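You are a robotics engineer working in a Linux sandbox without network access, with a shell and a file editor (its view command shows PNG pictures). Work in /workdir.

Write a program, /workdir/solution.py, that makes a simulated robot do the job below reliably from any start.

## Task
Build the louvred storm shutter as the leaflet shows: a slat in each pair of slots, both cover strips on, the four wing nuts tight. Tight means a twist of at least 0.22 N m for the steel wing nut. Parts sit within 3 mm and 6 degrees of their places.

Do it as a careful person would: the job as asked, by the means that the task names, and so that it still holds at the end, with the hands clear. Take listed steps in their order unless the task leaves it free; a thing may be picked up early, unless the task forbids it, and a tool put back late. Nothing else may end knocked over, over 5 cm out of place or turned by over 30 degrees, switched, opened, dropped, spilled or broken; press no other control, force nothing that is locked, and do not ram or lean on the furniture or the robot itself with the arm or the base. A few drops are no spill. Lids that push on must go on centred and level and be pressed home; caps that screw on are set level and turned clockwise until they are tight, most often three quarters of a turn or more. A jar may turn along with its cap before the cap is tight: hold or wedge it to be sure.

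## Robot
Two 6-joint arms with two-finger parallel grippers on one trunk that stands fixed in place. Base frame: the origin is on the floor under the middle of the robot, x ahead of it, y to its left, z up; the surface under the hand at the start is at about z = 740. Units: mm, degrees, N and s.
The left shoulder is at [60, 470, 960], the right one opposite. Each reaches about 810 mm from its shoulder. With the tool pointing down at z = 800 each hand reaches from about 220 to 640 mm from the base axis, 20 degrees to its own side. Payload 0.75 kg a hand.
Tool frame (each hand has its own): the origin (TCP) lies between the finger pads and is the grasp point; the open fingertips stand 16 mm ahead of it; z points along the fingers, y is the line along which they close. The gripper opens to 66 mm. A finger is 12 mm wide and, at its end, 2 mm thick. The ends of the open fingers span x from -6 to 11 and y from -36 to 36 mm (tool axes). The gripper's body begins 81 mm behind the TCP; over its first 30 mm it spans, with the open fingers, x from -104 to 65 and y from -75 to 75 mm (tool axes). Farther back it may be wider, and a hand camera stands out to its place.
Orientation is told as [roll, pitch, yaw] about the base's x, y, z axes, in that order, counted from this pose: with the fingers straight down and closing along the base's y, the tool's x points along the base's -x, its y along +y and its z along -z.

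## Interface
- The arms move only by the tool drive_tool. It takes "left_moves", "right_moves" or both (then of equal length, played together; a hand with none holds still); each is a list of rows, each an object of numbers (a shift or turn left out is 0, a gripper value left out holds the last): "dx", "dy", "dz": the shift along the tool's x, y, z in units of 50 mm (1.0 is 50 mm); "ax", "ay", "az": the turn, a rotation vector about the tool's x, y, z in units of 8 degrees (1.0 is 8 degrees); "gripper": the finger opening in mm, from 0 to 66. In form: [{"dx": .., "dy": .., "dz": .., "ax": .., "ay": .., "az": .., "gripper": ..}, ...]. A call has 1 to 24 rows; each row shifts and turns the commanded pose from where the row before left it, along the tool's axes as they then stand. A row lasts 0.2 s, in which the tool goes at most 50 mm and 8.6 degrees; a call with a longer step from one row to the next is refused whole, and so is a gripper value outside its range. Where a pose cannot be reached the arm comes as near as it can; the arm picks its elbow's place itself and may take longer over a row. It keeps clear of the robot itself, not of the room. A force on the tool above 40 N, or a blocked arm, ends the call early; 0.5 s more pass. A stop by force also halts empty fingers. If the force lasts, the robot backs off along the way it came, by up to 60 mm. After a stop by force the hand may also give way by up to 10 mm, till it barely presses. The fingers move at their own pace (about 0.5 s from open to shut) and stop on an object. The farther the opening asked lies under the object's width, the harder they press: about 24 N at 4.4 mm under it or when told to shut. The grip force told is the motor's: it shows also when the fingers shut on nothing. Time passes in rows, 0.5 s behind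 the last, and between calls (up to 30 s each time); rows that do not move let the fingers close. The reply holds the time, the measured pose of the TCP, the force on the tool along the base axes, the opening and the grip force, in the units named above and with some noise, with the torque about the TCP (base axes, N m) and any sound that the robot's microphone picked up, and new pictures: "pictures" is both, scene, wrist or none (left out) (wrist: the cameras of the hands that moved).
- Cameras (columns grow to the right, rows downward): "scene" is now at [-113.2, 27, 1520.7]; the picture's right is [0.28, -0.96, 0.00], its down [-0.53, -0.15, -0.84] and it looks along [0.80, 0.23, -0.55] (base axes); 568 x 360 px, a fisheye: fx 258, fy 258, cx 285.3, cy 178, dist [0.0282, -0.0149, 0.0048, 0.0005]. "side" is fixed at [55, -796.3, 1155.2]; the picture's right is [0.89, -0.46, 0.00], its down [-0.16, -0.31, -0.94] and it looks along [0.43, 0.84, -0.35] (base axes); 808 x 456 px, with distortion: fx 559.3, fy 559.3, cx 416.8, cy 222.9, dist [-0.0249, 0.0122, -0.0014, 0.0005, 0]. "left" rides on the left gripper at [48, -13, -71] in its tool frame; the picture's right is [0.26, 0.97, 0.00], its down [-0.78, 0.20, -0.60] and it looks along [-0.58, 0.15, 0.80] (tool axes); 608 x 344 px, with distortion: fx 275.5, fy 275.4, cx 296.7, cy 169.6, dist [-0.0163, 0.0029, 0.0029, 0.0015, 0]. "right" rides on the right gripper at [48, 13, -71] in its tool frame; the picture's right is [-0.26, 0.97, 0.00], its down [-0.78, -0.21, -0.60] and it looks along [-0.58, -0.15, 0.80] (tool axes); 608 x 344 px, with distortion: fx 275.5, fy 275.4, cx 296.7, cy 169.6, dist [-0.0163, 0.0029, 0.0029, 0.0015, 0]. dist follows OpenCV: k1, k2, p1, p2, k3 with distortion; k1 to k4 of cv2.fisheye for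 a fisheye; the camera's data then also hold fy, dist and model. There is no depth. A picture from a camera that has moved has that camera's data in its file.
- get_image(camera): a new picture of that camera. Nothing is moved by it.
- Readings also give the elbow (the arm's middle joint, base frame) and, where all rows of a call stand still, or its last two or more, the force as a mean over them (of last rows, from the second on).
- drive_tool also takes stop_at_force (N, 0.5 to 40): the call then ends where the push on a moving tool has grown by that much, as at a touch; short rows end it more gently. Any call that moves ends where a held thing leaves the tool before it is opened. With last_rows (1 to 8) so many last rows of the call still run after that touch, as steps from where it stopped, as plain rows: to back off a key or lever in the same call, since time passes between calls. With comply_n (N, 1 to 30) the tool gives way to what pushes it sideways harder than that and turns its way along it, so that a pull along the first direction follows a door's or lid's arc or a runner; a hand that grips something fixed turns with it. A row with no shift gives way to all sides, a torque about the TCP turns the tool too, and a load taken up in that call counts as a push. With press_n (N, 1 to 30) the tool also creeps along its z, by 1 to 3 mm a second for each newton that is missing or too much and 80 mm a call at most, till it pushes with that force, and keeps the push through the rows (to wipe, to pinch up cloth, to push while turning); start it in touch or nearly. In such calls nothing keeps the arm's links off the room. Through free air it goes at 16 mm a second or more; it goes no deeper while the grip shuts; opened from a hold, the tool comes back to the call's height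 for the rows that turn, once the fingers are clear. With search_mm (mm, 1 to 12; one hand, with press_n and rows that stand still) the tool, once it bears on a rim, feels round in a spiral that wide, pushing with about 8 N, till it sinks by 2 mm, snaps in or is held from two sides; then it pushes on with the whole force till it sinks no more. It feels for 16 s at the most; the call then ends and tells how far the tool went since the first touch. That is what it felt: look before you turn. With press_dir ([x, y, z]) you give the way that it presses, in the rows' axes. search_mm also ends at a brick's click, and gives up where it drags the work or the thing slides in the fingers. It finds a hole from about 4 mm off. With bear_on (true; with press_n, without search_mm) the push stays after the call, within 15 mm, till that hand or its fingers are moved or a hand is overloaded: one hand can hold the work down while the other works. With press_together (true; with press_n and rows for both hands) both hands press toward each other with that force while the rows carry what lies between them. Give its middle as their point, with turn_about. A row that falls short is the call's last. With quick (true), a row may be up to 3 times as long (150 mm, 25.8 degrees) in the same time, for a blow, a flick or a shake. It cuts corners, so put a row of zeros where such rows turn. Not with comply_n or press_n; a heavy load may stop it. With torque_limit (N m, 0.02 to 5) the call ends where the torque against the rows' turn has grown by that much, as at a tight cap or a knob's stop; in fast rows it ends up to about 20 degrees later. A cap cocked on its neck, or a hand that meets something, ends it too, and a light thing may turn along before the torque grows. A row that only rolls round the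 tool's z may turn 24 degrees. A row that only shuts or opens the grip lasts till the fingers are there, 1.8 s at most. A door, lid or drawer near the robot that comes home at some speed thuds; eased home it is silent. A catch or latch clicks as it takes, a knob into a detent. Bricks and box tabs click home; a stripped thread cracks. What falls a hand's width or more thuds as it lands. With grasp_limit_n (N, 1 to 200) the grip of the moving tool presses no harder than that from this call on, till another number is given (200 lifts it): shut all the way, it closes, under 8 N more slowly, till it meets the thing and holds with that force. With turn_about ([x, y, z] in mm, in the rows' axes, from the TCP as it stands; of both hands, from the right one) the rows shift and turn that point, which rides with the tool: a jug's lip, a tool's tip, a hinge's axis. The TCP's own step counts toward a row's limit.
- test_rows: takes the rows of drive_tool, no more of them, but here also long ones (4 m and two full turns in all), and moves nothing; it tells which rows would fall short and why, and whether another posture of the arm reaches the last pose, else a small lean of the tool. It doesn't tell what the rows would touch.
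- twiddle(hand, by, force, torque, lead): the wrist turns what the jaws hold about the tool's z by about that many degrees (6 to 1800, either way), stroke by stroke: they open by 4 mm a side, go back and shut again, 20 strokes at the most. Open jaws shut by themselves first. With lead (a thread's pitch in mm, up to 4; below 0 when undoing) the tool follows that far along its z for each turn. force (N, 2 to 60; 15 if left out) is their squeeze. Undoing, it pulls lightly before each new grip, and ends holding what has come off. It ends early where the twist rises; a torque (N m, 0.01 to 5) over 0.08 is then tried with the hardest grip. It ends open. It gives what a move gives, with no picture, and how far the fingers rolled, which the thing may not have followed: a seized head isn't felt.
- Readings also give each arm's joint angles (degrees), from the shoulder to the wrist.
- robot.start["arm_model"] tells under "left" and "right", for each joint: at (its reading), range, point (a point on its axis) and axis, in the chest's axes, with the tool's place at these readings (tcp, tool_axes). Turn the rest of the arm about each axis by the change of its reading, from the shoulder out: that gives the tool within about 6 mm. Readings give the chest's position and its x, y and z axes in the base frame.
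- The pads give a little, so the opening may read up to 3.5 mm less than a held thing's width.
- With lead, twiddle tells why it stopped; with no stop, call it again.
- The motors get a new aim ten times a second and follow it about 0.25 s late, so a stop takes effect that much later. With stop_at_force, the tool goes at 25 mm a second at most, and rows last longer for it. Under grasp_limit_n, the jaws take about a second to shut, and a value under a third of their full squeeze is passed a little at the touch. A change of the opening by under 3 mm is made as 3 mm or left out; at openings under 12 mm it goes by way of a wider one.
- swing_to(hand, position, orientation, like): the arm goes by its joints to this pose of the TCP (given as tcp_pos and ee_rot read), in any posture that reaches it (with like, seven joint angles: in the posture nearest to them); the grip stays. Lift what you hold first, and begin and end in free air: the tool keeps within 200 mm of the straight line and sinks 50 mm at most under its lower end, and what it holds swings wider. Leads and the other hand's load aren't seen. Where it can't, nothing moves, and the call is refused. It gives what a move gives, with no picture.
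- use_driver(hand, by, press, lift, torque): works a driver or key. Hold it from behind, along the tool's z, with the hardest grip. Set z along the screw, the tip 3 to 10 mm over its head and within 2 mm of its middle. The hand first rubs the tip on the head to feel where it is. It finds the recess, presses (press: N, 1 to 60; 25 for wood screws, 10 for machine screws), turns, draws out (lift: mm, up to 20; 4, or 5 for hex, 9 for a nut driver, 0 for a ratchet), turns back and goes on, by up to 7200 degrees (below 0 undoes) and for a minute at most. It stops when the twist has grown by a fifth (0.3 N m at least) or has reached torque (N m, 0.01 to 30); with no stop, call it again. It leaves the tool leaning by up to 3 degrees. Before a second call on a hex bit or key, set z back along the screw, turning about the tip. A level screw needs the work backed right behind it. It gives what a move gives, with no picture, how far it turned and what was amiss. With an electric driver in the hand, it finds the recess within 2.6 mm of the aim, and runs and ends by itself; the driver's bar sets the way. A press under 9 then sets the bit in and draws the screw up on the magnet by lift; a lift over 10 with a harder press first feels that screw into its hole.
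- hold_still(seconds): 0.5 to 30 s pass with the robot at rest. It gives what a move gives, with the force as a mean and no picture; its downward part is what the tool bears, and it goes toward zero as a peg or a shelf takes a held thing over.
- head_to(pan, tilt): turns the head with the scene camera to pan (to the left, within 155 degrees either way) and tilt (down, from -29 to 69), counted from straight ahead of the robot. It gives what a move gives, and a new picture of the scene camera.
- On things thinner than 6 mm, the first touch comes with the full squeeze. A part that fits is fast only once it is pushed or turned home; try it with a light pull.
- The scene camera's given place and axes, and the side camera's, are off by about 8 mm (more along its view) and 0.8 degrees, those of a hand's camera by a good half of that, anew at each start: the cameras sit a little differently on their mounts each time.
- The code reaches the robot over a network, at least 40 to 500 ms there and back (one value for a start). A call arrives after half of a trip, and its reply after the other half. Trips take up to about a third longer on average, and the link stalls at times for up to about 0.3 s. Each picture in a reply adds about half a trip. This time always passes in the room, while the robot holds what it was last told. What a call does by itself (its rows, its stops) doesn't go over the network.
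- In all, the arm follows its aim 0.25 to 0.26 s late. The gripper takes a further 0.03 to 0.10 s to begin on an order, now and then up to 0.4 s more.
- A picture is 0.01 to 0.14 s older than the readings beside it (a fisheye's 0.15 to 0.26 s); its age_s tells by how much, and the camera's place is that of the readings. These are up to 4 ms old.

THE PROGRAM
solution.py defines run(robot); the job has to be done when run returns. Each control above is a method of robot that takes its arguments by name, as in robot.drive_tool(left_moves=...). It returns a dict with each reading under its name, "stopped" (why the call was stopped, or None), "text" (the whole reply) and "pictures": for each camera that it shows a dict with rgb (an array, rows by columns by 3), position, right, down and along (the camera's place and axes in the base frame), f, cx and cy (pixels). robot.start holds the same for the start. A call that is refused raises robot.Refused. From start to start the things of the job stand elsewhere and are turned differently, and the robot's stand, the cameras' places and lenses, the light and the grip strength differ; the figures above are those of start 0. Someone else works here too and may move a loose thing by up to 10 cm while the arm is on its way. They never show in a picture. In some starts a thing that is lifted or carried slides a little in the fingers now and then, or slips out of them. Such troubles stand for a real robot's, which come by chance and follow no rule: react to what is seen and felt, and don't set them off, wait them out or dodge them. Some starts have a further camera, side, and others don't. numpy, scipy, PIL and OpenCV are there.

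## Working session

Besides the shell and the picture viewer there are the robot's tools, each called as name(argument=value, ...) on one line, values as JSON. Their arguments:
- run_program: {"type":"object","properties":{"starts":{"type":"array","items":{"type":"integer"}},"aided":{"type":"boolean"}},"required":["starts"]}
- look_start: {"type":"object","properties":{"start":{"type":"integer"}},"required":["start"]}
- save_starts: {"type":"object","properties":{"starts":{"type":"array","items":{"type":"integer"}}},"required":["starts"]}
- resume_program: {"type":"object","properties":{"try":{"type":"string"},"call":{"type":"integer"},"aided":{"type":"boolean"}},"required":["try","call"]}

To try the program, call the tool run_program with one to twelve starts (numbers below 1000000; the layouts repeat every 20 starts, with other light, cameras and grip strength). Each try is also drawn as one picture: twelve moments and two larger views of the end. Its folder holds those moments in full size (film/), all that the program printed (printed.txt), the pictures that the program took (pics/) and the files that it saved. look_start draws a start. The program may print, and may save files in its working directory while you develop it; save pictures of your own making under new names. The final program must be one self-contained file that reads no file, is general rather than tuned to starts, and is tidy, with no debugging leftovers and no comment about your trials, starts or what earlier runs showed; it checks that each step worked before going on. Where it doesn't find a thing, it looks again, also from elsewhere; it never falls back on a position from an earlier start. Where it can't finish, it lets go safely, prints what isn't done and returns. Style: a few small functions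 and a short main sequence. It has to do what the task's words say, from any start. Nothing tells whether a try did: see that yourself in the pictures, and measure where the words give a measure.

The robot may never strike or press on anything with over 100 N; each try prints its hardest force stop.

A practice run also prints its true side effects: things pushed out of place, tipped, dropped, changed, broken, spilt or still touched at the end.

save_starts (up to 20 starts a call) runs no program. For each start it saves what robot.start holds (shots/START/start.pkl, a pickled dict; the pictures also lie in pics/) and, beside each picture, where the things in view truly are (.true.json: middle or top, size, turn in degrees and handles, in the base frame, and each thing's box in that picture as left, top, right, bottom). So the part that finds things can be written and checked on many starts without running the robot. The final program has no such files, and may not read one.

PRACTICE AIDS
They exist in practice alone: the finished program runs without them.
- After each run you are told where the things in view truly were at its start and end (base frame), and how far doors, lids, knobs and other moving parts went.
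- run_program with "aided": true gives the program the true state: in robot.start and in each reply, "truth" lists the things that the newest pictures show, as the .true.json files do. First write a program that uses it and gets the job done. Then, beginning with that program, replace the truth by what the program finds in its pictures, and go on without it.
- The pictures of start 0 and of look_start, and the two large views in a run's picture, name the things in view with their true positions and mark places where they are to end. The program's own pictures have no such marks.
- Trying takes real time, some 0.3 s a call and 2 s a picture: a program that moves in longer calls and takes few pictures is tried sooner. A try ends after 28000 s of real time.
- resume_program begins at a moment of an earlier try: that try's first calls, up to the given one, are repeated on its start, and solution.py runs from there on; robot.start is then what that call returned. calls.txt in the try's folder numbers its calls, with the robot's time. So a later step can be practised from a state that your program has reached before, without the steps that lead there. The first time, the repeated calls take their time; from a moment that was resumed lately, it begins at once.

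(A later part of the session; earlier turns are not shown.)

```bash
cd /workdir; cat src/a_base.py src/b_parts.py src/d_arm.py
```

```text
import contextlib
import copy
import functools
import itertools
from collections import namedtuple

import cv2
import numpy as np
from numpy.linalg import inv, norm
from scipy.optimize import least_squares


class Failed(Exception):
    """A step did not work."""


# ---------------------------------------------------------------- geometry

X, Y, Z = np.eye(3)


def shift(x=0.0, y=0.0, z=0.0):
    pose = np.eye(4)
    pose[:3, 3] = x, y, z
    return pose


def turn(vector):
    """The pose that turns by a rotation vector, in degrees."""
    pose = np.eye(4)
    pose[:3, :3] = cv2.Rodrigues(np.radians(np.asarray(vector, float)))[0]
    return pose


def twist(six):
    return shift(*six[:3]) @ turn(six[3:])


def untwist(pose):
    """The shift and the rotation vector of a pose."""
    r = pose[:3, :3]
    sine = np.array([r[2, 1] - r[1, 2], r[0, 2] - r[2, 0], r[1, 0] - r[0, 1]]) / 2
    angle = np.arctan2(norm(sine), (np.trace(r) - 1) / 2)
    vector = sine / np.sinc(angle / np.pi) if angle < 3 else cv2.Rodrigues(r.copy())[0].ravel()
    return np.r_[pose[:3, 3], np.degrees(vector)]


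def apply(pose, points):
    return np.asarray(points, float) @ pose[:3, :3].T + pose[:3, 3]


def between(a, b, part):
    return a @ twist(untwist(inv(a) @ b) * part)


def unit(vectors):
    return vectors / (norm(vectors, axis=-1, keepdims=True) + 1e-9)


def heading(vector):
    return np.degrees(np.arctan2(vector[1], vector[0]))


def wrap(angle, period=360):
    return (angle + period / 2) % period - period / 2


def grid(low, high, step):
    axes = [np.linspace(a, b, int(np.ceil((b - a) / step)) + 1) for a, b in zip(low, high)]
    return np.stack(np.meshgrid(*axes, indexing="ij"), -1).reshape(-1, len(axes))


def cloud(boxes, step=16):
    return np.concatenate([grid(low, high, step) for low, high in boxes])


def gap(points, things):
    """The least distance from points to things, each a pose and its boxes (low corner, high corner)."""
    least, columns = np.inf, points.T.copy()
    for pose, boxes in things:
        local = pose[:3, :3].T @ (columns - pose[:3, 3:])
        low, high = np.array(boxes, float).transpose(1, 0, 2)[..., None]
        least = min(least, np.square(local - np.minimum(np.maximum(local, low), high)).sum(1).min())
    return np.sqrt(least)


DOWN = turn(180 * Y)
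RANDOM = np.random.default_rng(0)


# ---------------------------------------------------------------- the parts
# The world's origin lies on the table under the middle of the shutter frame: x ahead, y to the left, z up.

TABLE = 740
FRAME_TOP = 43.3
FRAME_BARS = [((90, -184, 0), (126, 184, FRAME_TOP)), ((-126, -184, 0), (-90, 184, FRAME_TOP)),
              ((-126, 158, 0), (126, 184, FRAME_TOP)), ((-126, -184, 0), (126, -158, FRAME_TOP))]
NUT_HALF = np.array([((3.5, -5, 0), (7, 5, 12)), ((-5, 3.5, 0), (5, 7, 12)), ((7, -2, 8), (19, 2, 13)), ((14, -2, 13), (18, 2, 19))])
NUT_BOXES = [*NUT_HALF, *np.sort(NUT_HALF * (-1, -1, 1), axis=1)]
SLOTS = [126 - 36 * i for i in range(8)]
RACK_BOXES = [((-75, -18, -32), (75, 18, -24)), ((52, -18, -32), (71, 18, -11)), ((-71, -18, -32), (-52, 18, -11))]
STRIP_TOP, STUD_TOP = 55.3, 63.5
STRIPS = (108, -108)
STUDS = [(x, y) for x in STRIPS for y in (120, -120)]
LEAFLET_BOXES = [((0.46 * z - 8, -216, z), (210, 216, z + 35)) for z in range(0, 280, 35)]
BEHIND_THE_FRAME = (shift(185) @ turn(25 * Y), [((0, -280, 0), (200, 280, 320))])
TEAL, WHITE, YELLOW, STEEL = (-1, 0.6, 0.4), (0.3, 0.3, 0.4), (0.5, 0.5, -1), (-0.5, 0, 1)


def frame_edges():
    top, edges = FRAME_TOP, []
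    for s in (1, -1):
        edges += [((126 * s, -184, top), (126 * s, 184, top), Z, s * X), ((-126, 184 * s, top), (126, 184 * s, top), Z, s * Y),
                  ((126 * s, -140, 0), (126 * s, 140, 0), -Z, s * X), ((-80, 184 * s, 0), (80, 184 * s, 0), -Z, s * Y),
                  ((-90, 158.1 * s, top), (90, 158.1 * s, top), Z, -s * Y), ((-90, 158.1 * s, 0), (90, 158.1 * s, 0), -Z, -s * Y),
                  ((90 * s, -158, 0), (90 * s, 158, 0), -Z, -s * X)]
        tooth = 158
        for y in SLOTS:
            left, right = y - 12.7, y - 25.6
            edges += [((90 * s, tooth, top), (90 * s, left, top), Z, -s * X),
                      ((100.2 * s, left, top), (100.2 * s, right, top), Z, -s * X),
                      ((90 * s, left, top), (100.2 * s, left, top), Z, -Y)]
            tooth = right
    return edges


def box_edges(low, high):
    edges = []
    for axis in range(3):
        i, j = (axis + 1) % 3, (axis + 2) % 3
        for side_i, side_j in ((1, 1), (1, -1), (-1, 1), (-1, -1)):
            first, second = side_i * np.eye(3)[i], side_j * np.eye(3)[j]
            start = np.where(first + second > 0, high, low)
            edges.append((start, np.where(np.eye(3)[axis], high, start), first, second))
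    return edges


def ring_edges(middle, radius, angles=range(0, 360, 30)):
    """The rim of a level disc or, with a radius below zero, of a hole."""
    rays = [turn(angle * Z)[:3, :2].T for angle in angles]
    return [(middle + radius * out - along, middle + radius * out + along, Z, out) for out, along in rays]


def strip_edges():
    return box_edges((-184, -18, 0), (184, 18, 12)) + ring_edges(12 * Z + 120 * X, -4.6) + ring_edges(12 * Z - 120 * X, -4.6)


def nut_edges():
    flanks = [a + b for a in (0, 180) for b in range(30, 151, 20)]
    edges = ring_edges(12 * Z, -4.15) + ring_edges(12 * Z, 7.2, flanks)
    edges += [(a, b, -up, out) for a, b, up, out in ring_edges(0 * Z, 8.6, flanks)]
    for angle in flanks:
        out, before, after = (turn((angle + by) * Z)[:3, 0] for by in (0, -15, 15))
        edges += [(8.6 * out + Z, 7.3 * out + 11 * Z, before + 0.13 * Z, after + 0.13 * Z)]
    for s in (1, -1):
        wing = np.array([(7.3, 0, 12.7), (11, 0, 17.5), (16.5, 0, 20), (19.3, 0, 17.5), (19, 0, 13.5), (11, 0, 4.3)]) * (s, 1, 1)
        edges += [(a + 1.75 * out, b + 1.75 * out, np.cross(b - a, s * Y), out) for a, b in zip(wing, wing[1:]) for out in (Y, -Y)]
        edges += [(wing[3] - 2 * Y, wing[3] + 2 * Y, Z + s * X, s * X)]
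    return edges


# ---------------------------------------------------------------- the arms

UPPER_ARM, UPPER_ARM_SET, FOREARM, HAND = 305.85, 11.22, 300.05, 199.7
LOWEST, HIGHEST = np.array([-120, -60, 23, -150, 16, -172]), np.array([120, 69.5, 165, 150, 121, 172])
HAND_BODY = [((-22, -76, -102), (22, 76, -72)), ((20, -25, -94), (66, 25, -66)),
             ((-110, -24, -155), (-30, 24, -92)), ((-38, -32, -230), (25, 32, -100))]
BODY_POINTS = cloud(HAND_BODY)
FOREARM_BOX = ((-35, -35, -FOREARM), (35, 35, 20))
STAND = [((-300, -480, -220), (132, 480, -122)), ((-80, -80, -122), (80, 80, 60)),
         ((-300, 300, -122), (30, 640, 800)), ((-300, -640, -122), (30, -300, 800))]
FINGERTIP = DOWN @ shift(-3.5, 0, -16)
CRUISE = 100


def finger_boxes(opening, solid=True):
    """The tapering fingers as a stack of boxes, or as the cross-sections at which these begin."""
    depths, boxes = (16, 16, 12, 8, 4, 0, -5, -12, -25, -40, -55, -72), []
    for front, back in zip(depths, depths[1:]):
        low, high, thick = (np.interp(-back, (-16, 12, 40, 72), taper)
                            for taper in ((-1.5, -12, -23, -33), (8.5, 16, 24, 33), (2, 15, 27, 27)))
        boxes += [((low, y, back), (high, y + thick, front if solid else back)) for y in (opening / 2, -opening / 2 - thick)]
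    return boxes


@functools.lru_cache(None)
def finger_points(opening):
    return cloud(finger_boxes(opening, False), 12)


def forward(q):
    """The tool's pose, seen from the shoulder, at six joint angles."""
    elbow = turn(q[0] * Z) @ turn((q[1] + UPPER_ARM_SET) * Y) @ shift(z=UPPER_ARM)
    wrist = elbow @ turn((q[2] - UPPER_ARM_SET) * Y) @ shift(z=FOREARM)
    return wrist @ turn(q[3] * Z) @ turn(q[4] * Y) @ turn(q[5] * Z) @ shift(z=HAND)


def inverse(pose):
    """The joint angles, elbow up, for a pose seen from the shoulder; the arm stretches where it is too short."""
    wrist = pose[:3, 3] - HAND * pose[:3, 2]
    d = norm(wrist)
    slope = np.degrees(np.arccos(wrist[2] / d))
    upper = slope - np.degrees(np.arccos(min(1, (UPPER_ARM**2 + d * d - FOREARM**2) / (2 * UPPER_ARM * d))))
    fore = slope + np.degrees(np.arccos(min(1, (FOREARM**2 + d * d - UPPER_ARM**2) / (2 * FOREARM * d))))
    r = (turn(heading(wrist) * Z) @ turn(fore * Y)).T @ pose
    return np.array([heading(wrist), upper - UPPER_ARM_SET, fore - upper + UPPER_ARM_SET,
                     heading(r[:2, 2]), np.degrees(np.arccos(np.clip(r[2, 2], -1, 1))), heading((-r[2, 0], r[2, 1]))])


def allowed(q, beyond=0):
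    """A posture within the joints' limits; an elbow that is too straight bends so that the hand keeps its height and lean."""
    return np.clip(q + max(0, LOWEST[2] - beyond - q[2]) * np.array([0, -0.5, 1, 0, -0.5, 0]), LOWEST - beyond, HIGHEST + beyond)


def postures_along(*stops):
    """The postures that lie between these, some degrees apart."""
    return np.concatenate([np.linspace(a, b, int(abs(b - a).max() / 3) + 3)[1:] for a, b in zip(stops, stops[1:])])[:-1]


def sag(q):
    """How far the arm's weight bends each joint from its command."""
    angles = np.radians([q[1] + UPPER_ARM_SET, q[1] + q[2], q[3], q[4]])
    (upper, fore, roll, pitch), cosine = np.sin(angles), np.cos(angles)
    return np.array([0, 1.06 * upper + 0.52 * fore, 0.7 * fore, -0.45 * roll * pitch * fore,
                     0.4 * (cosine[2] * cosine[3] * fore + pitch * cosine[1]), 0])


def drag(q):
    """How far friction makes each joint trail its command."""
    return np.array([0.33, 0.28 + 0.36 * sag(q)[1], 0.38, 0.17, 0.15, 0.23])


class Arm:
    """One arm, commanded by joint angles. Its true pose is the reading corrected by base, zero and mount."""

    def __init__(self, robot, name):
        self.robot, self.name = robot, name
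        self.side = 1 if name == "left" else -1
        self.shoulder = shift(60, 470 * self.side, 960)
        self.base, self.zero = self.shoulder, np.zeros(6)
        self.other, self.load, self.held, self.leaflet, self.barred = None, None, None, BEHIND_THE_FRAME, []
        self.read(robot.start)
        self.lens = View(robot.start["pictures"][name], None)
        self.mount = inv(self.shoulder @ forward(self.q)) @ told_pose(self.lens.lens)
        self.command = self.q - sag(self.q)
        self.rest_posture = np.array([20 * self.side, -25, 105, 0, 95, 0.0])

    def read(self, reply):
        self.reply = reply
        roll, pitch, yaw = reply[self.name + "_ee_rot"]
        told = shift(*reply[self.name + "_tcp_pos"]) @ turn(yaw * Z) @ turn(pitch * Y) @ turn(roll * X) @ DOWN
        self.q = inverse(inv(self.shoulder) @ told)
        self.opening, self.grip_force = reply[self.name + "_opening"], reply[self.name + "_grip_force"]
        self.force = np.array(reply[self.name + "_contact_force"])
        self.torque = reply[self.name + "_moment"][2]
        if self.load:
            self.load.pose = self.pose @ self.held

    def take_in(self, reply):
        """Reads both arms, and notices a part that has left the fingers."""
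        for arm in (self, self.other):
            arm.read(reply)
        for arm in (self, self.other):
            if arm.load and arm.opening < 1:
                name, arm.load = arm.load.kind.name, None
                note("DROP", name, arm.name, arm.pose[:3, 3])
                raise Failed(f"the {name} has slipped out of the fingers")

    def pose_at(self, q):
        return self.base @ forward(q + self.zero)

    def joints_for(self, pose):
        return inverse(inv(self.base) @ pose) - self.zero

    @property
    def pose(self):
        return self.pose_at(self.q)

    def slack(self, pose):
        """The degrees left to the nearest joint limit at this pose; below zero it is out of reach."""
        q = self.joints_for(pose)
        return min((q - LOWEST).min(), (HIGHEST - q).min())

    def send(self, commands, gripper=None, **options):
        """Plays joint commands, one to a row. A torque_limit ends them early, and so does a nut that turns in the fingers."""
        poses = [forward(c) for c in [self.command, *commands]]
        steps = [untwist(inv(a) @ b) / np.repeat([50, 8], 3) for a, b in zip(poses, poses[1:])]
        rows = [dict(zip(("dx", "dy", "dz", "ax", "ay", "az"), step.tolist())) for step in steps]
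        if gripper is not None:
            rows[0]["gripper"] = float(gripper)
        for i in range(0, len(rows), 24):
            reply = self.robot.drive_tool(**{self.name + "_moves": rows[i:i + 24]}, **options)
            trouble = reply["stopped"] or ("as far as the arm can" in reply["text"] and "it cannot go on")
            self.read(reply)
            if trouble and not reply["stopped"]:
                self.barred.append(self.pose)
            self.command = self.q - sag(self.q) if trouble else commands[:i + 24][-1]
            self.take_in(reply)
            if trouble and not self.load and ("torque" in trouble or "held thing" in trouble):
                return
            if trouble:
                note("SHORT", self.name, self.reply["text"][self.reply["text"].find("as far as") - 60:][:200])
                raise Failed(f"the {self.name} arm is stopped: {trouble}")

    def follow(self, path, **options):
        """Runs through joint angles, each commanded ahead by the sag and the friction that it will meet."""
        rows, before, last = [], self.q, self.command
        for q in (allowed(q, 2) for q in path):
            command = q - sag(q) + drag(q) * np.tanh((q - before) / 0.05)
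            for count in itertools.count(1):
                part = np.linspace(last, command, count + 1)
                steps = np.array([untwist(inv(forward(a)) @ forward(b)) for a, b in zip(part, part[1:])])
                if norm(steps[:, :3], axis=1).max() < 48 and norm(steps[:, 3:], axis=1).max() < 8.4:
                    break
            rows, before, last = [*rows, *part[1:]], q, command
        self.send(rows, **options)

    def line(self, *poses, step=10):
        """Goes straight from pose to pose, by step mm a row."""
        path = []
        for start, end in zip([self.pose, *poses], poses):
            way = untwist(inv(start) @ end)
            count = int(max(norm(way[:3]) / step, norm(way[3:]) / min(step, 8))) + 1
            path += [self.joints_for(between(start, end, (i + 1) / count)) for i in range(count)]
        self.follow(path)

    def nudge(self, by):
        """Shifts the command, so that the hand pushes or pulls a little more."""
        self.send([self.joints_for(shift(*by) @ self.pose_at(self.command))])

    def miss(self, pose, points, ahead=np.zeros(3)):
        """How far these points of the tool are from where they would be at a pose; the way ahead counts less."""
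        errors = apply(self.pose, points) - apply(pose, points)
        return norm(errors - 0.7 * np.outer(errors @ ahead, ahead), axis=1).max()

    def settle(self, pose, tolerance, points=((0, 0, 12),), ahead=np.zeros(3), tries=14):
        """Nudges each joint across its friction until these points of the tool are within tolerance."""
        target, boost = self.joints_for(pose), np.zeros(6)
        for _ in range(tries):
            if self.miss(pose, points, ahead) < tolerance:
                return True
            before, error = self.q, target - self.q
            way, active = np.sign(error), abs(error) > [0.06, 0.06, 0.1, 0.15, 0.15, 0.15]
            self.send([np.where(active, target + (drag(target) + boost) * way, before) - sag(target)])
            moved = active & ((self.q - before) * way > 0.1)
            self.command = self.command + 0.5 * moved * (self.q - sag(target) + drag(target) * way - self.command)
            boost = np.where(active & ~moved, boost + 0.1, 0)
        return self.miss(pose, points, ahead) < tolerance

    def grip(self, opening, **options):
        self.send([self.command] * 2, gripper=opening, **options)
        return self.opening

    def open(self):
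        if self.opening < 60:
            self.grip(66)

    def rest(self):
        self.take_in(self.robot.hold_still(seconds=0.5))

    def look(self):
        self.rest()
        view = View(self.robot.get_image(camera=self.name)["pictures"][self.name], self.pose @ self.mount)
        view.covered &= cv2.dilate(view.outline([(self.pose, finger_boxes(self.opening)), *self.other.shape()]), np.ones((17, 17)))
        return view

    def forearm(self, q):
        return self.pose_at(q) @ inv(turn(q[3] * Z) @ turn(q[4] * Y) @ turn(q[5] * Z) @ shift(z=HAND))

    def forearm_points(self, q):
        return apply(self.forearm(q), cloud([FOREARM_BOX], 70))

    def shape(self):
        """The hand and the forearm as they stand."""
        return [(self.pose, HAND_BODY + finger_boxes(self.opening)), (self.forearm(self.q), [FOREARM_BOX])]

    def points(self, pose):
        """Points of the hand, and of what it holds, with the tool at this pose."""
        load = [apply(self.held, self.load.kind.cloud)] if self.load else []
        return apply(pose, np.concatenate([BODY_POINTS, finger_points(round(self.opening)), *load]))

    def tall_things(self):
        load = [(self.other.load.pose, self.other.load.kind.boxes)] if self.other.load else []
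        return [self.leaflet, (self.base, STAND), (self.other.base, STAND), *self.other.shape(), *load]

    def room(self, q, things):
        """The arm's distance from these things in this posture; none unless it is above all that lies on the table."""
        points = self.points(self.pose_at(q))
        return gap(np.r_[points, self.forearm_points(q)], things) if points[:, 2].min() > CRUISE - 10 else 0

    def raised(self, pose):
        """The posture at, or straight above, this pose in which the hand may travel."""
        q = allowed(self.joints_for(shift(z=max(0, CRUISE - self.points(pose)[:, 2].min())) @ pose))
        while self.points(self.pose_at(q))[:, 2].min() < CRUISE - 1 and q[1] > LOWEST[1]:
            q[1] -= 0.5
        return q

    def detours(self, start, goal):
        """Ways round the louvres for a nut, which could not be got out from between them."""
        tool = self.pose_at((start + goal) / 2)
        shifts = np.array([(-150, 20), (-140, 215), (120, 215)]) * (1, self.side) - (tool @ self.held)[:2, 3]
        ring = [self.raised(shift(*by) @ tool) for by in shifts]
        for vias in (vias for count in range(4) for vias in itertools.permutations(ring, count)):
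            if all(any(abs((self.pose_at(q) @ self.held)[:2, 3]) > (98, 185)) for q in postures_along(start, *vias, goal)):
                yield vias

    def route(self, start, goal):
        """Postures by way of which the hand gets freely from one to the other."""
        things, random = self.tall_things(), np.random.default_rng(0)
        least = np.clip(min(self.room(start, things), self.room(goal, things)) - 1, 3, 18)

        def by_chance(trial):
            vias = [start + (goal - start) * part for part in np.sort(random.uniform(0, 1, min(trial, 1 + trial % 2)))]
            strays = min(1, trial / 30) * random.normal((0, -15, -5, 0, 0, 0), (12, 10, 15, 15, 15, 5), (len(vias), 6))
            return [(q + stray - (0, 6, 0, 0, 0, 0)).clip(LOWEST, HIGHEST) for q, stray in zip(vias, strays)]

        detours = self.detours(start, goal) if self.load and self.load.kind is NUT else []
        for trial, vias in enumerate(itertools.chain(detours, map(by_chance, range(300)))):
            postures = random.permutation(postures_along(start, *vias, goal))
            if all(self.room(q, things) > (18 if trial < 100 else least) for q in postures):
                return [*vias, goal]
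        raise Failed(f"the {self.name} arm finds no free way")

    def travel(self, pose):
        """Goes up, over and down to a pose; an empty other hand gets out of the way first."""
        if not self.other.load and pose is not None:
            self.other.park()
        if not self.load and self.grip_force > 5 and self.opening > 1:
            self.grip(min(66, self.opening + 12))
        start = self.raised(self.pose)
        if abs(start - self.q).max() > 1:
            self.line(self.pose_at(start), step=15)
        for q in self.route(start, self.rest_posture if pose is None else self.raised(pose)):
            self.follow([q])
        if pose is not None and self.points(pose)[:, 2].min() < CRUISE:
            self.line(pose, step=15)

    def park(self):
        if abs(self.q - self.rest_posture).max() > 5:
            self.travel(None)
```

```bash
cd /workdir; cat src/f_bench.py
```

```text
# ---------------------------------------------------------------- the kinds of part, and the ways to hold them


class Grip:
    """The tool's pose on a part, the side of the part from which it comes, its way out, and the width that the fingers meet.
    Where the shutting fingers may turn the part, turned holds the width and the pose that result."""

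    def __init__(self, pose, width, spare, cost, turned=()):
        self.pose, self.width, self.opening, self.cost, self.turned = pose, width, width + spare, cost, turned
        self.holds = [*turned, (width, pose)]
        self.side = Y if abs(pose[2, 1]) > 0.7 else Z
        self.out = unit(self.side - (self.side @ pose[:3, 1]) * pose[:3, 1])


class Kind(Model):
    """A kind of part. Its rests are the poses in which it may lie, the usual one first and the likeliest other one next;
    its twins are the turns that leave it the same."""

    def __init__(self, name, edges, boxes, colour, grips, rests, twins, **looks):
        super().__init__(edges, boxes, colour, **looks)
        self.name, self.rests, self.twins = name, rests, [np.eye(4), *twins]
        self.cloud, self.length = cloud(boxes), np.ptp(self.points[:, 0])
        self.tumble = (6, 8, 8, 15, 2 + 1200 / self.length, 2 + 1200 / self.length)
        self.core = self.points.clip(self.points.min(0) + 3.4, self.points.max(0) - 3.4)
        roomy = [grip for grip in grips if gap(BODY_POINTS, [(inv(pose), boxes) for _, pose in grip.holds]) > 6]
        self.grips = sorted(roomy, key=lambda grip: grip.cost)

    def apart(self, pose, other):
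        return norm(apply(pose, self.cloud) - apply(other, self.cloud), axis=1).max()


def leaning_grips(place, offsets, leans, width, spare, cost=0, turned=()):
    """Grips whose fingertips end at the level of place, moved along its x and leaning about its y."""
    grips = []
    for offset, lean, flip in itertools.product(offsets, leans, (0, 180)):
        tool = shift(offset, 0, 5 * abs(np.sin(np.radians(lean)))) @ turn(flip * Z) @ turn(lean * Y) @ FINGERTIP
        extra = abs(offset) / 25 + abs(lean) / 12 + (lean < 0)
        grips.append(Grip(place @ tool, width, spare, cost + extra, [(thickness, other @ tool) for thickness, other in turned]))
    return grips


def wing_grips():
    """Grips on the faces of one wing. Those that are skewed or lean over the barrel serve to fetch a nut from an awkward place."""
    grips = []
    for wing, lean, flip in itertools.product((0, 180), range(-35, 50, 7), (0, 180)):
        inner_corner = shift(-2.5, 0, 9) if lean < 0 else shift(-3 - lean / 21, 0, 3 + lean / 6.3)
        place, tool = turn(wing * Z) @ shift(15), inner_corner @ turn(lean * Y) @ shift(5) @ turn(flip * Z) @ FINGERTIP
        for skew in both_ways(16, 32):
            cost = abs(lean) / 12 + 12 * (lean < 0) + (skew and 10 + abs(skew) / 10)
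            grips.append(Grip(place @ turn(skew * Z) @ tool, 3.5, 10 + abs(skew) / 7, cost, [(3.5, place @ tool)]))
    return grips


def edge_grips():
    """Grips across a slat that has fallen on its side. Those that are rolled serve where it leans on something,
    and may set it upright between the fingers."""
    offsets, leans = both_ways(30, 60, 85), both_ways(12, 24, 36)
    grips = leaning_grips(shift(y=-2.5) @ FROM_THE_SIDE, offsets, leans, 48, 12, 20)
    for roll in both_ways(8, 16, 24, 32, 40)[1:]:
        cosine, sine = abs(turn(roll * X)[1, 1:3])
        place = turn(roll * X) @ shift(y=3.5 * cosine - 24 * sine - 4) @ FROM_THE_SIDE
        grips += leaning_grips(place, offsets, leans, 48 * cosine + 7 * sine, 10, 20 + abs(roll) / 4, [(7, shift(z=-21))])
    return grips


def both_ways(*values):
    return [0, *values, *(-value for value in values)]


def raised_by(heights, *poses):
    return [shift(z=height) @ pose for height in heights for pose in poses]


# The grips FROM_THE_SIDE serve to take up a part that has fallen ON_ITS_SIDE.
ON_ITS_SIDE, FROM_THE_SIDE = turn(90 * X), turn(-90 * X)
TOPPLED = shift(z=7.5) @ turn(100 * X) @ shift(z=-10)
HALF_TURNS = [turn(180 * axis) for axis in (X, Y, Z)]
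SLAT_BOX, STRIP_BOX = ((-98.8, -3.5, -24), (98.8, 3.5, 24)), ((-184, -18, 0), (184, 18, 12))
SLAT = Kind("slat", box_edges(*SLAT_BOX), [SLAT_BOX], WHITE,
            leaning_grips(shift(z=7), both_ways(20, 40, 60, 75), both_ways(10, 20, 30, 38), 7, 10) + edge_grips(),
            [shift(z=32), *raised_by((3.5, 25.5, 46.5, 59.5), ON_ITS_SIDE), shift(z=46)], HALF_TURNS, step=3, radius=1.6)
STRIP = Kind("cover strip", strip_edges(), [STRIP_BOX], YELLOW,
             leaning_grips(shift(z=2.5), both_ways(25, 50, 75), both_ways(12, 24, 33, 41), 36, 12)
             + leaning_grips(shift(0, 2, 6) @ FROM_THE_SIDE, both_ways(30, 60), both_ways(18, 36), 12, 12, 20),
             [*raised_by((0, 12, FRAME_TOP, 60), shift()), shift(0, 6, 18) @ ON_ITS_SIDE],
             [shift(z=6) @ half @ shift(z=-6) for half in HALF_TURNS])
NUT = Kind("wing nut", nut_edges(), NUT_BOXES, STEEL,
           wing_grips() + leaning_grips(turn(90 * Z) @ shift(z=7), [0], both_ways(14, 28, 42, 49), 38, 12, 14)
           + leaning_grips(shift(0, -1.5, 6) @ FROM_THE_SIDE, [0], both_ways(13, 26, 39, 50), 12, 16, 20),
           raised_by((0, FRAME_TOP, STRIP_TOP), shift(), TOPPLED, turn(180 * Z) @ TOPPLED),
           HALF_TURNS[2:], step=2, shine=0.6)
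COUNTS = {SLAT: 8, STRIP: 2, NUT: 4}
COVER_BOXES = [((x - 18, -184, FRAME_TOP), (x + 18, 184, STRIP_TOP)) for x in STRIPS]
COVERS = Model(sum([box_edges(*box) for box in COVER_BOXES] + [ring_edges(np.r_[stud, STUD_TOP], 4) for stud in STUDS], []),
               COVER_BOXES + FRAME_BARS, YELLOW, shine=0.5)


class Part:
    def __init__(self, kind, pose):
        self.kind, self.pose = kind, pose

    @property
    def up(self):
        """The side of a loose part that is uppermost."""
        return Z if self.pose[2, 2] > self.pose[2, 1] else Y

    @property
    def astray(self):
        """Whether a loose part lies otherwise than it usually does."""
        return not np.allclose(self.pose[2], self.kind.rests[0][2], atol=0.1)

    @property
    def level(self):
        """The world's axes at the part's origin, seen from the part."""
        return inv(self.pose) @ shift(*self.pose[:3, 3])


# ---------------------------------------------------------------- the bench


def stencil(kind, rest, step):
    """A part seen from above, with a border that counts against it."""
    corners = [apply(rest, grid(*box, 400))[:, :2] for box in kind.boxes]
    cells = grid(*np.outer((-1, 1), (np.abs(corners).max((0, 1)) // step + 5) * step), step)
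    shape = np.any([((cells >= box.min(0)) & (cells <= box.max(0))).all(1) for box in corners], 0)
    shape = shape.reshape(len(set(cells[:, 0])), -1).astype(np.float32)
    border = cv2.dilate(shape, np.ones((9, 9))) - cv2.dilate(shape, np.ones((3, 3)))
    return shape - border * shape.sum() / border.sum() * (2.5 if kind is NUT else 1)


def colour_of(kind, view, slats):
    """How much each pixel looks like this kind of part. Built-in slats, and the fringes of the teal frame, are grey but no nuts."""
    blue, bright = view.against_table()
    grey = (blue > 0.22) & (blue < 1.1)
    looks = np.float32({SLAT: grey * np.exp(bright).clip(0, 2.2) / 2, STRIP: blue < -0.45, NUT: grey & (bright > -0.4)}[kind])
    if kind is NUT:
        looks *= cv2.dilate(view.outline(slats), np.ones((5, 5))) == 0
        fringes = cv2.dilate(is_teal(view.rgb), np.ones((9, 9)))
        looks = np.where(fringes, cv2.morphologyEx(looks, cv2.MORPH_OPEN, np.ones((3, 3))), looks)
    return looks * (view.covered == 0)


class Bench:
    """The arms, the frame, the loose parts and those that are built in."""

    def __init__(self, robot):
        self.arms = self.left, self.right = Arm(robot, "left"), Arm(robot, "right")
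        self.left.other, self.right.other = self.right, self.left
        self.frame, self.loose, self.built, self.rack, self.whim = np.eye(4), [], [], [], 0

    def things(self, but=None):
        """All that is known to lie on the table."""
        loose = [(part.pose, part.kind.boxes) for part in self.loose if part is not but]
        built = [(self.frame @ part.pose, part.kind.boxes) for part in self.built if part is not but]
        return loose + built + [(self.frame, FRAME_BARS)]

    def suits(self, arm, pose, opening, but=None, room=6):
        """Whether the arm reaches this pose and the hand has room there; the fingertips need less of it, the robot's stand more."""
        if arm.slack(pose) < room / 4 or any(norm(untwist(inv(pose) @ barred)) < 15 for barred in arm.barred):
            return False
        studs = [((x - 9, y - 9, 0), (x + 9, y + 9, STUD_TOP)) for x, y in STUDS]
        things = self.things(but) + [arm.leaflet]
        points = finger_points(round(opening))
        body, fingers, roots = apply(pose, BODY_POINTS), apply(pose, points), apply(pose, points[points[:, 2] < -12])
        return (body[:, 2].min() > 10 and fingers[:, 2].min() > room / 2 - 2.5 and gap(fingers, things + self.rack) > 1
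                and gap(body, things + [(self.frame, studs)]) > 8 and gap(roots, things) > room
                and gap(np.r_[body, fingers], [(arm.base, STAND)]) > 4 + 3.5 * room)

    def screens(self, arm, but=None):
        """What may hide a thing from this hand's camera."""
        return self.things(but) + arm.other.shape()

    def viewpoint(self, arm, part, before, slant, spacing):
        """The pose of the tool, if any is found, from which its camera adds most to what the views before tell of a part's pose."""
        lens, kind, screens, found = arm.lens, part.kind, self.screens(arm, part), []

        def insight(view, seen):
            rows = kind.insight(apply(inv(part.pose), view.pose[:3, 3]))[seen]
            return rows.T @ rows

        def worth(seen):
            return 1 / np.trace(inv(known + insight(lens, seen)))

        known = sum((insight(view, kind.visible(view, part.pose, screens)[0]) for view in before), 1e-6 * np.eye(6))
        for _ in range(20000):
            way, tilt, far = RANDOM.uniform((-180, 0, 130), (180, slant, 260 + kind.length))
            roll, nod, pan = RANDOM.uniform((-180, -22, -15), (180, 8, 15))
            facing = shift(*part.pose[:3, 3]) @ turn(way * Z) @ turn(tilt * Y) @ shift(z=far) @ DOWN
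            lens.pose = facing @ turn(roll * Z) @ turn((nod, pan, 0))
            tool = lens.pose @ inv(arm.mount)
            if arm.slack(tool) > 4 and all(norm((lens.pose - view.pose)[:3, 3]) > spacing for view in before):
                seen = kind.visible(lens, part.pose)[0] & lens.inside(lens.project(apply(part.pose, kind.points)), 40)
                found.append((worth(seen), 1 - abs(arm.joints_for(tool) - arm.q).max() / 600, seen, tool))
            if len(found) > 400:
                break
        things = self.things() + [(part.pose, kind.boxes), arm.leaflet, (arm.base, STAND)]
        things += arm.other.shape() if arm.other.load else []
        best, choice = 0, None
        for most, ease, seen, tool in sorted(found, key=lambda item: -item[0]):
            points, lens.pose = np.r_[arm.points(tool), arm.forearm_points(arm.joints_for(tool))], tool @ arm.mount
            if most * ease > best and points[:, 2].min() > (40 if arm.other.load else 65) and gap(points, things) > 45:
                value = ease * worth(seen & kind.visible(lens, part.pose, screens + [(tool, finger_boxes(54))])[0])
                if value > best:
                    best, choice = value, tool
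        return choice

    def view(self, arm, part, before=(), slant=70):
        arm.open()
        for spacing in (90, 90, 70, 50, 30):
            if (pose := self.viewpoint(arm, part, before, slant, spacing)) is not None:
                arm.travel(pose)
                return arm.look()
        raise Failed(f"the {arm.name} hand finds no place to look from")

    def follow_frame(self, arm, views):
        """Finds where the frame now lies, since it has some play between its corner blocks."""
        covered = sum(part.kind is STRIP for part in self.built) == 2
        parts = [Part(part.kind, self.frame @ part.pose) for part in self.built if not (covered and part.kind is STRIP)]
        parts += self.loose + [arm.other.load] * bool(arm.other.load)
        screens = [(part.pose, np.add(part.kind.boxes, [[-3], [3]]) if part.kind is STRIP else part.kind.boxes) for part in parts]
        model, reaches = (COVERS, (8, 5, 3, 2)) if covered else (FRAME, (4, 2.5, 2))
        level = shift(*self.frame[:2, 3]) @ turn(heading(self.frame[:2, 0]) * Z)
        fit = model.fit(views, level, (1, 1, 0.3, 0.05, 0.05, 0.3), reaches, screens + arm.other.shape())
        note("frame", covered, untwist(fit.pose), fit.hits, fit.share, fit.overall)
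        if fit.overall > 0.6 if covered else fit.share > 0.4:
            self.frame = fit.pose

    def nearer_arm(self, pose):
        return min(self.arms, key=lambda arm: norm(arm.base[:2, 3] - pose[:2, 3]))

    def sweep(self):
        """Pictures of the whole table."""
        views = []
        for arm in self.arms:
            for out, pitch, headings in ((290, 25, range(-62, 39, 25)), (470, 12, range(24, -73, -24))):
                for angle in headings:
                    yaw = angle * arm.side + self.whim * RANDOM.uniform(-1, 1)
                    arm.travel(shift(*arm.base[:2, 3], 250) @ turn(yaw * Z) @ shift(out) @ turn(pitch * Y) @ DOWN)
                    arm.open()
                    views.append(arm.look())
        return views

    def could_lie(self, part, firmly=1.0):
        """Whether a part would lie low or on something, with this share of its core outside all known things."""
        core, things = apply(part.pose, part.kind.core), self.things()
        inner, middle = (share * core + (1 - share) * core.mean(0) for share in (firmly, 0.8))
        borne = core[:, 2].min() < 30 or gap(core, things) < 12
        return borne and inner[:, 2].min() > -3 and gap(inner, things) > 0 and gap(middle, [self.left.leaflet]) > 10

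    def guesses(self, views, kind, rests):
        """Parts that the pictures may show in these rests, each with its sureness; the surest comes first."""
        low, high, step = np.array([max(self.left.base[0, 3] + 100, -290), -650]), (400, 630), 2
        slats = [(self.frame @ part.pose, SLAT.boxes) for part in self.built if part.kind is SLAT]
        colours, found = [colour_of(kind, view, slats) for view in views], []
        for rest in rests:
            image = mosaic(views, colours, low, high, np.percentile(apply(rest, kind.points)[:, 2], 70), step)
            peaks = best_places(image, stencil(kind, rest, step), range(-90, 90, 15 if kind is NUT else 2))
            peaks = [(score, Part(kind, shift(*(low + step * cell)) @ turn(yaw * Z) @ rest))
                     for score, cell, yaw in peaks[:150] if score > 0.15]
            for score, part in [peak for peak in peaks if self.could_lie(peak[1], 0.35)][:20 if rest is kind.rests[0] else 6]:
                place = part.pose[:3, 3]
                near = sorted(views, key=lambda view: (not view.shows(place), norm(view.pose[:3, 3] - place)))[:4]
                if part.astray:
                    fit = kind.search(near, part.pose, kind.tumble, 6, reaches=(10, 6, 4, 2.5, 2), screens=self.things())
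                else:
                    fit = kind.fit(near, part.pose, (9, 9, 0, 0, 0, 8), (5, 3, 2.5, 2), self.things())
                signs, part = np.array([score / 0.4, fit.share / 0.55, fit.hits / 120]), Part(kind, fit.pose)
                found.append((signs.clip(0, 1).prod() * (1 + score * fit.share) * (1 if self.could_lie(part) else 0.5), part))
        return sorted(found, key=lambda guess: -guess[0])

    def missing(self, kind):
        return COUNTS[kind] - sum(part.kind is kind for part in self.loose + self.built)

    def inspect(self, rivals):
        """Takes a close look at a place, and adds the part that shows there; each of the rivals is a guess at how it lies."""
        kind, arm, views, found = rivals[0].kind, self.nearer_arm(rivals[0].pose), [], []
        for _ in range(2):
            views.append(self.view(arm, rivals[0], views))
        spot = shift(*rivals[0].pose[:2, 3]) @ turn(heading(rivals[0].pose[:2, 0]) * Z)
        likely = [Part(kind, spot @ rest) for rest in kind.rests[:2]]
        for guess in likely + rivals:
            spread, about = ((4, 4, 0, 0, 0, 1000 / kind.length), guess.level) if guess in likely else (kind.tumble, np.eye(4))
            fit = kind.search(views, guess.pose, spread, 16, screens=self.things(), about=about)
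            part = Part(kind, max((fit.pose @ twin for twin in kind.twins), key=lambda pose: pose[2, 1] + pose[2, 2]))
            note("  rival", kind.name, part.pose[:3, 3], heading(part.pose[:2, 0]), "up", part.pose[2, :3], fit.hits, fit.share, fit.overall, part.astray, self.could_lie(part))
            if fit.share > 0.55 and fit.hits > 80 and self.could_lie(part):
                found.append((fit.hits * (fit.share + 1) * (1.2 if guess in likely else 1), part))
        if found:
            self.loose.append(max(found, key=lambda item: item[0])[1])
        note("inspect", kind.name, rivals[0].pose[:3, 3], bool(found), self.loose[-1].pose[:3, 3] if found else None)
        sketch(views[0], [(kind, self.loose[-1].pose if found else rivals[0].pose)])
        sketch(views[1], [(kind, part.pose) for part in self.loose[-1:] * bool(found) + rivals])

    def survey(self):
        """Finds the loose parts: first those that plainly lie as usual, then, from near by, those that are in doubt or have fallen."""
        views, self.loose = self.sweep(), []
        for kind in filter(self.missing, COUNTS):
            for sureness, part in self.guesses(views, kind, kind.rests[:1]):
                if sureness > 1.2 and self.missing(kind) and self.could_lie(part):
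                    self.loose.append(part)
        self.rack = self.rack or [(part.pose, RACK_BOXES) for part in self.loose if part.kind is SLAT]
        for kind in filter(self.missing, COUNTS):
            doubtful = [part for _, part in self.guesses(views, kind, kind.rests)]
            for _ in range(8):
                if self.missing(kind) and (doubtful := [part for part in doubtful if self.could_lie(part, 0.35)]):
                    rivals = [part for part in doubtful if norm((part.pose - doubtful[0].pose)[:2, 3]) < 16]
                    doubtful = [part for part in doubtful if part not in rivals]
                    with contextlib.suppress(Failed):
                        self.inspect(rivals[:5])
```

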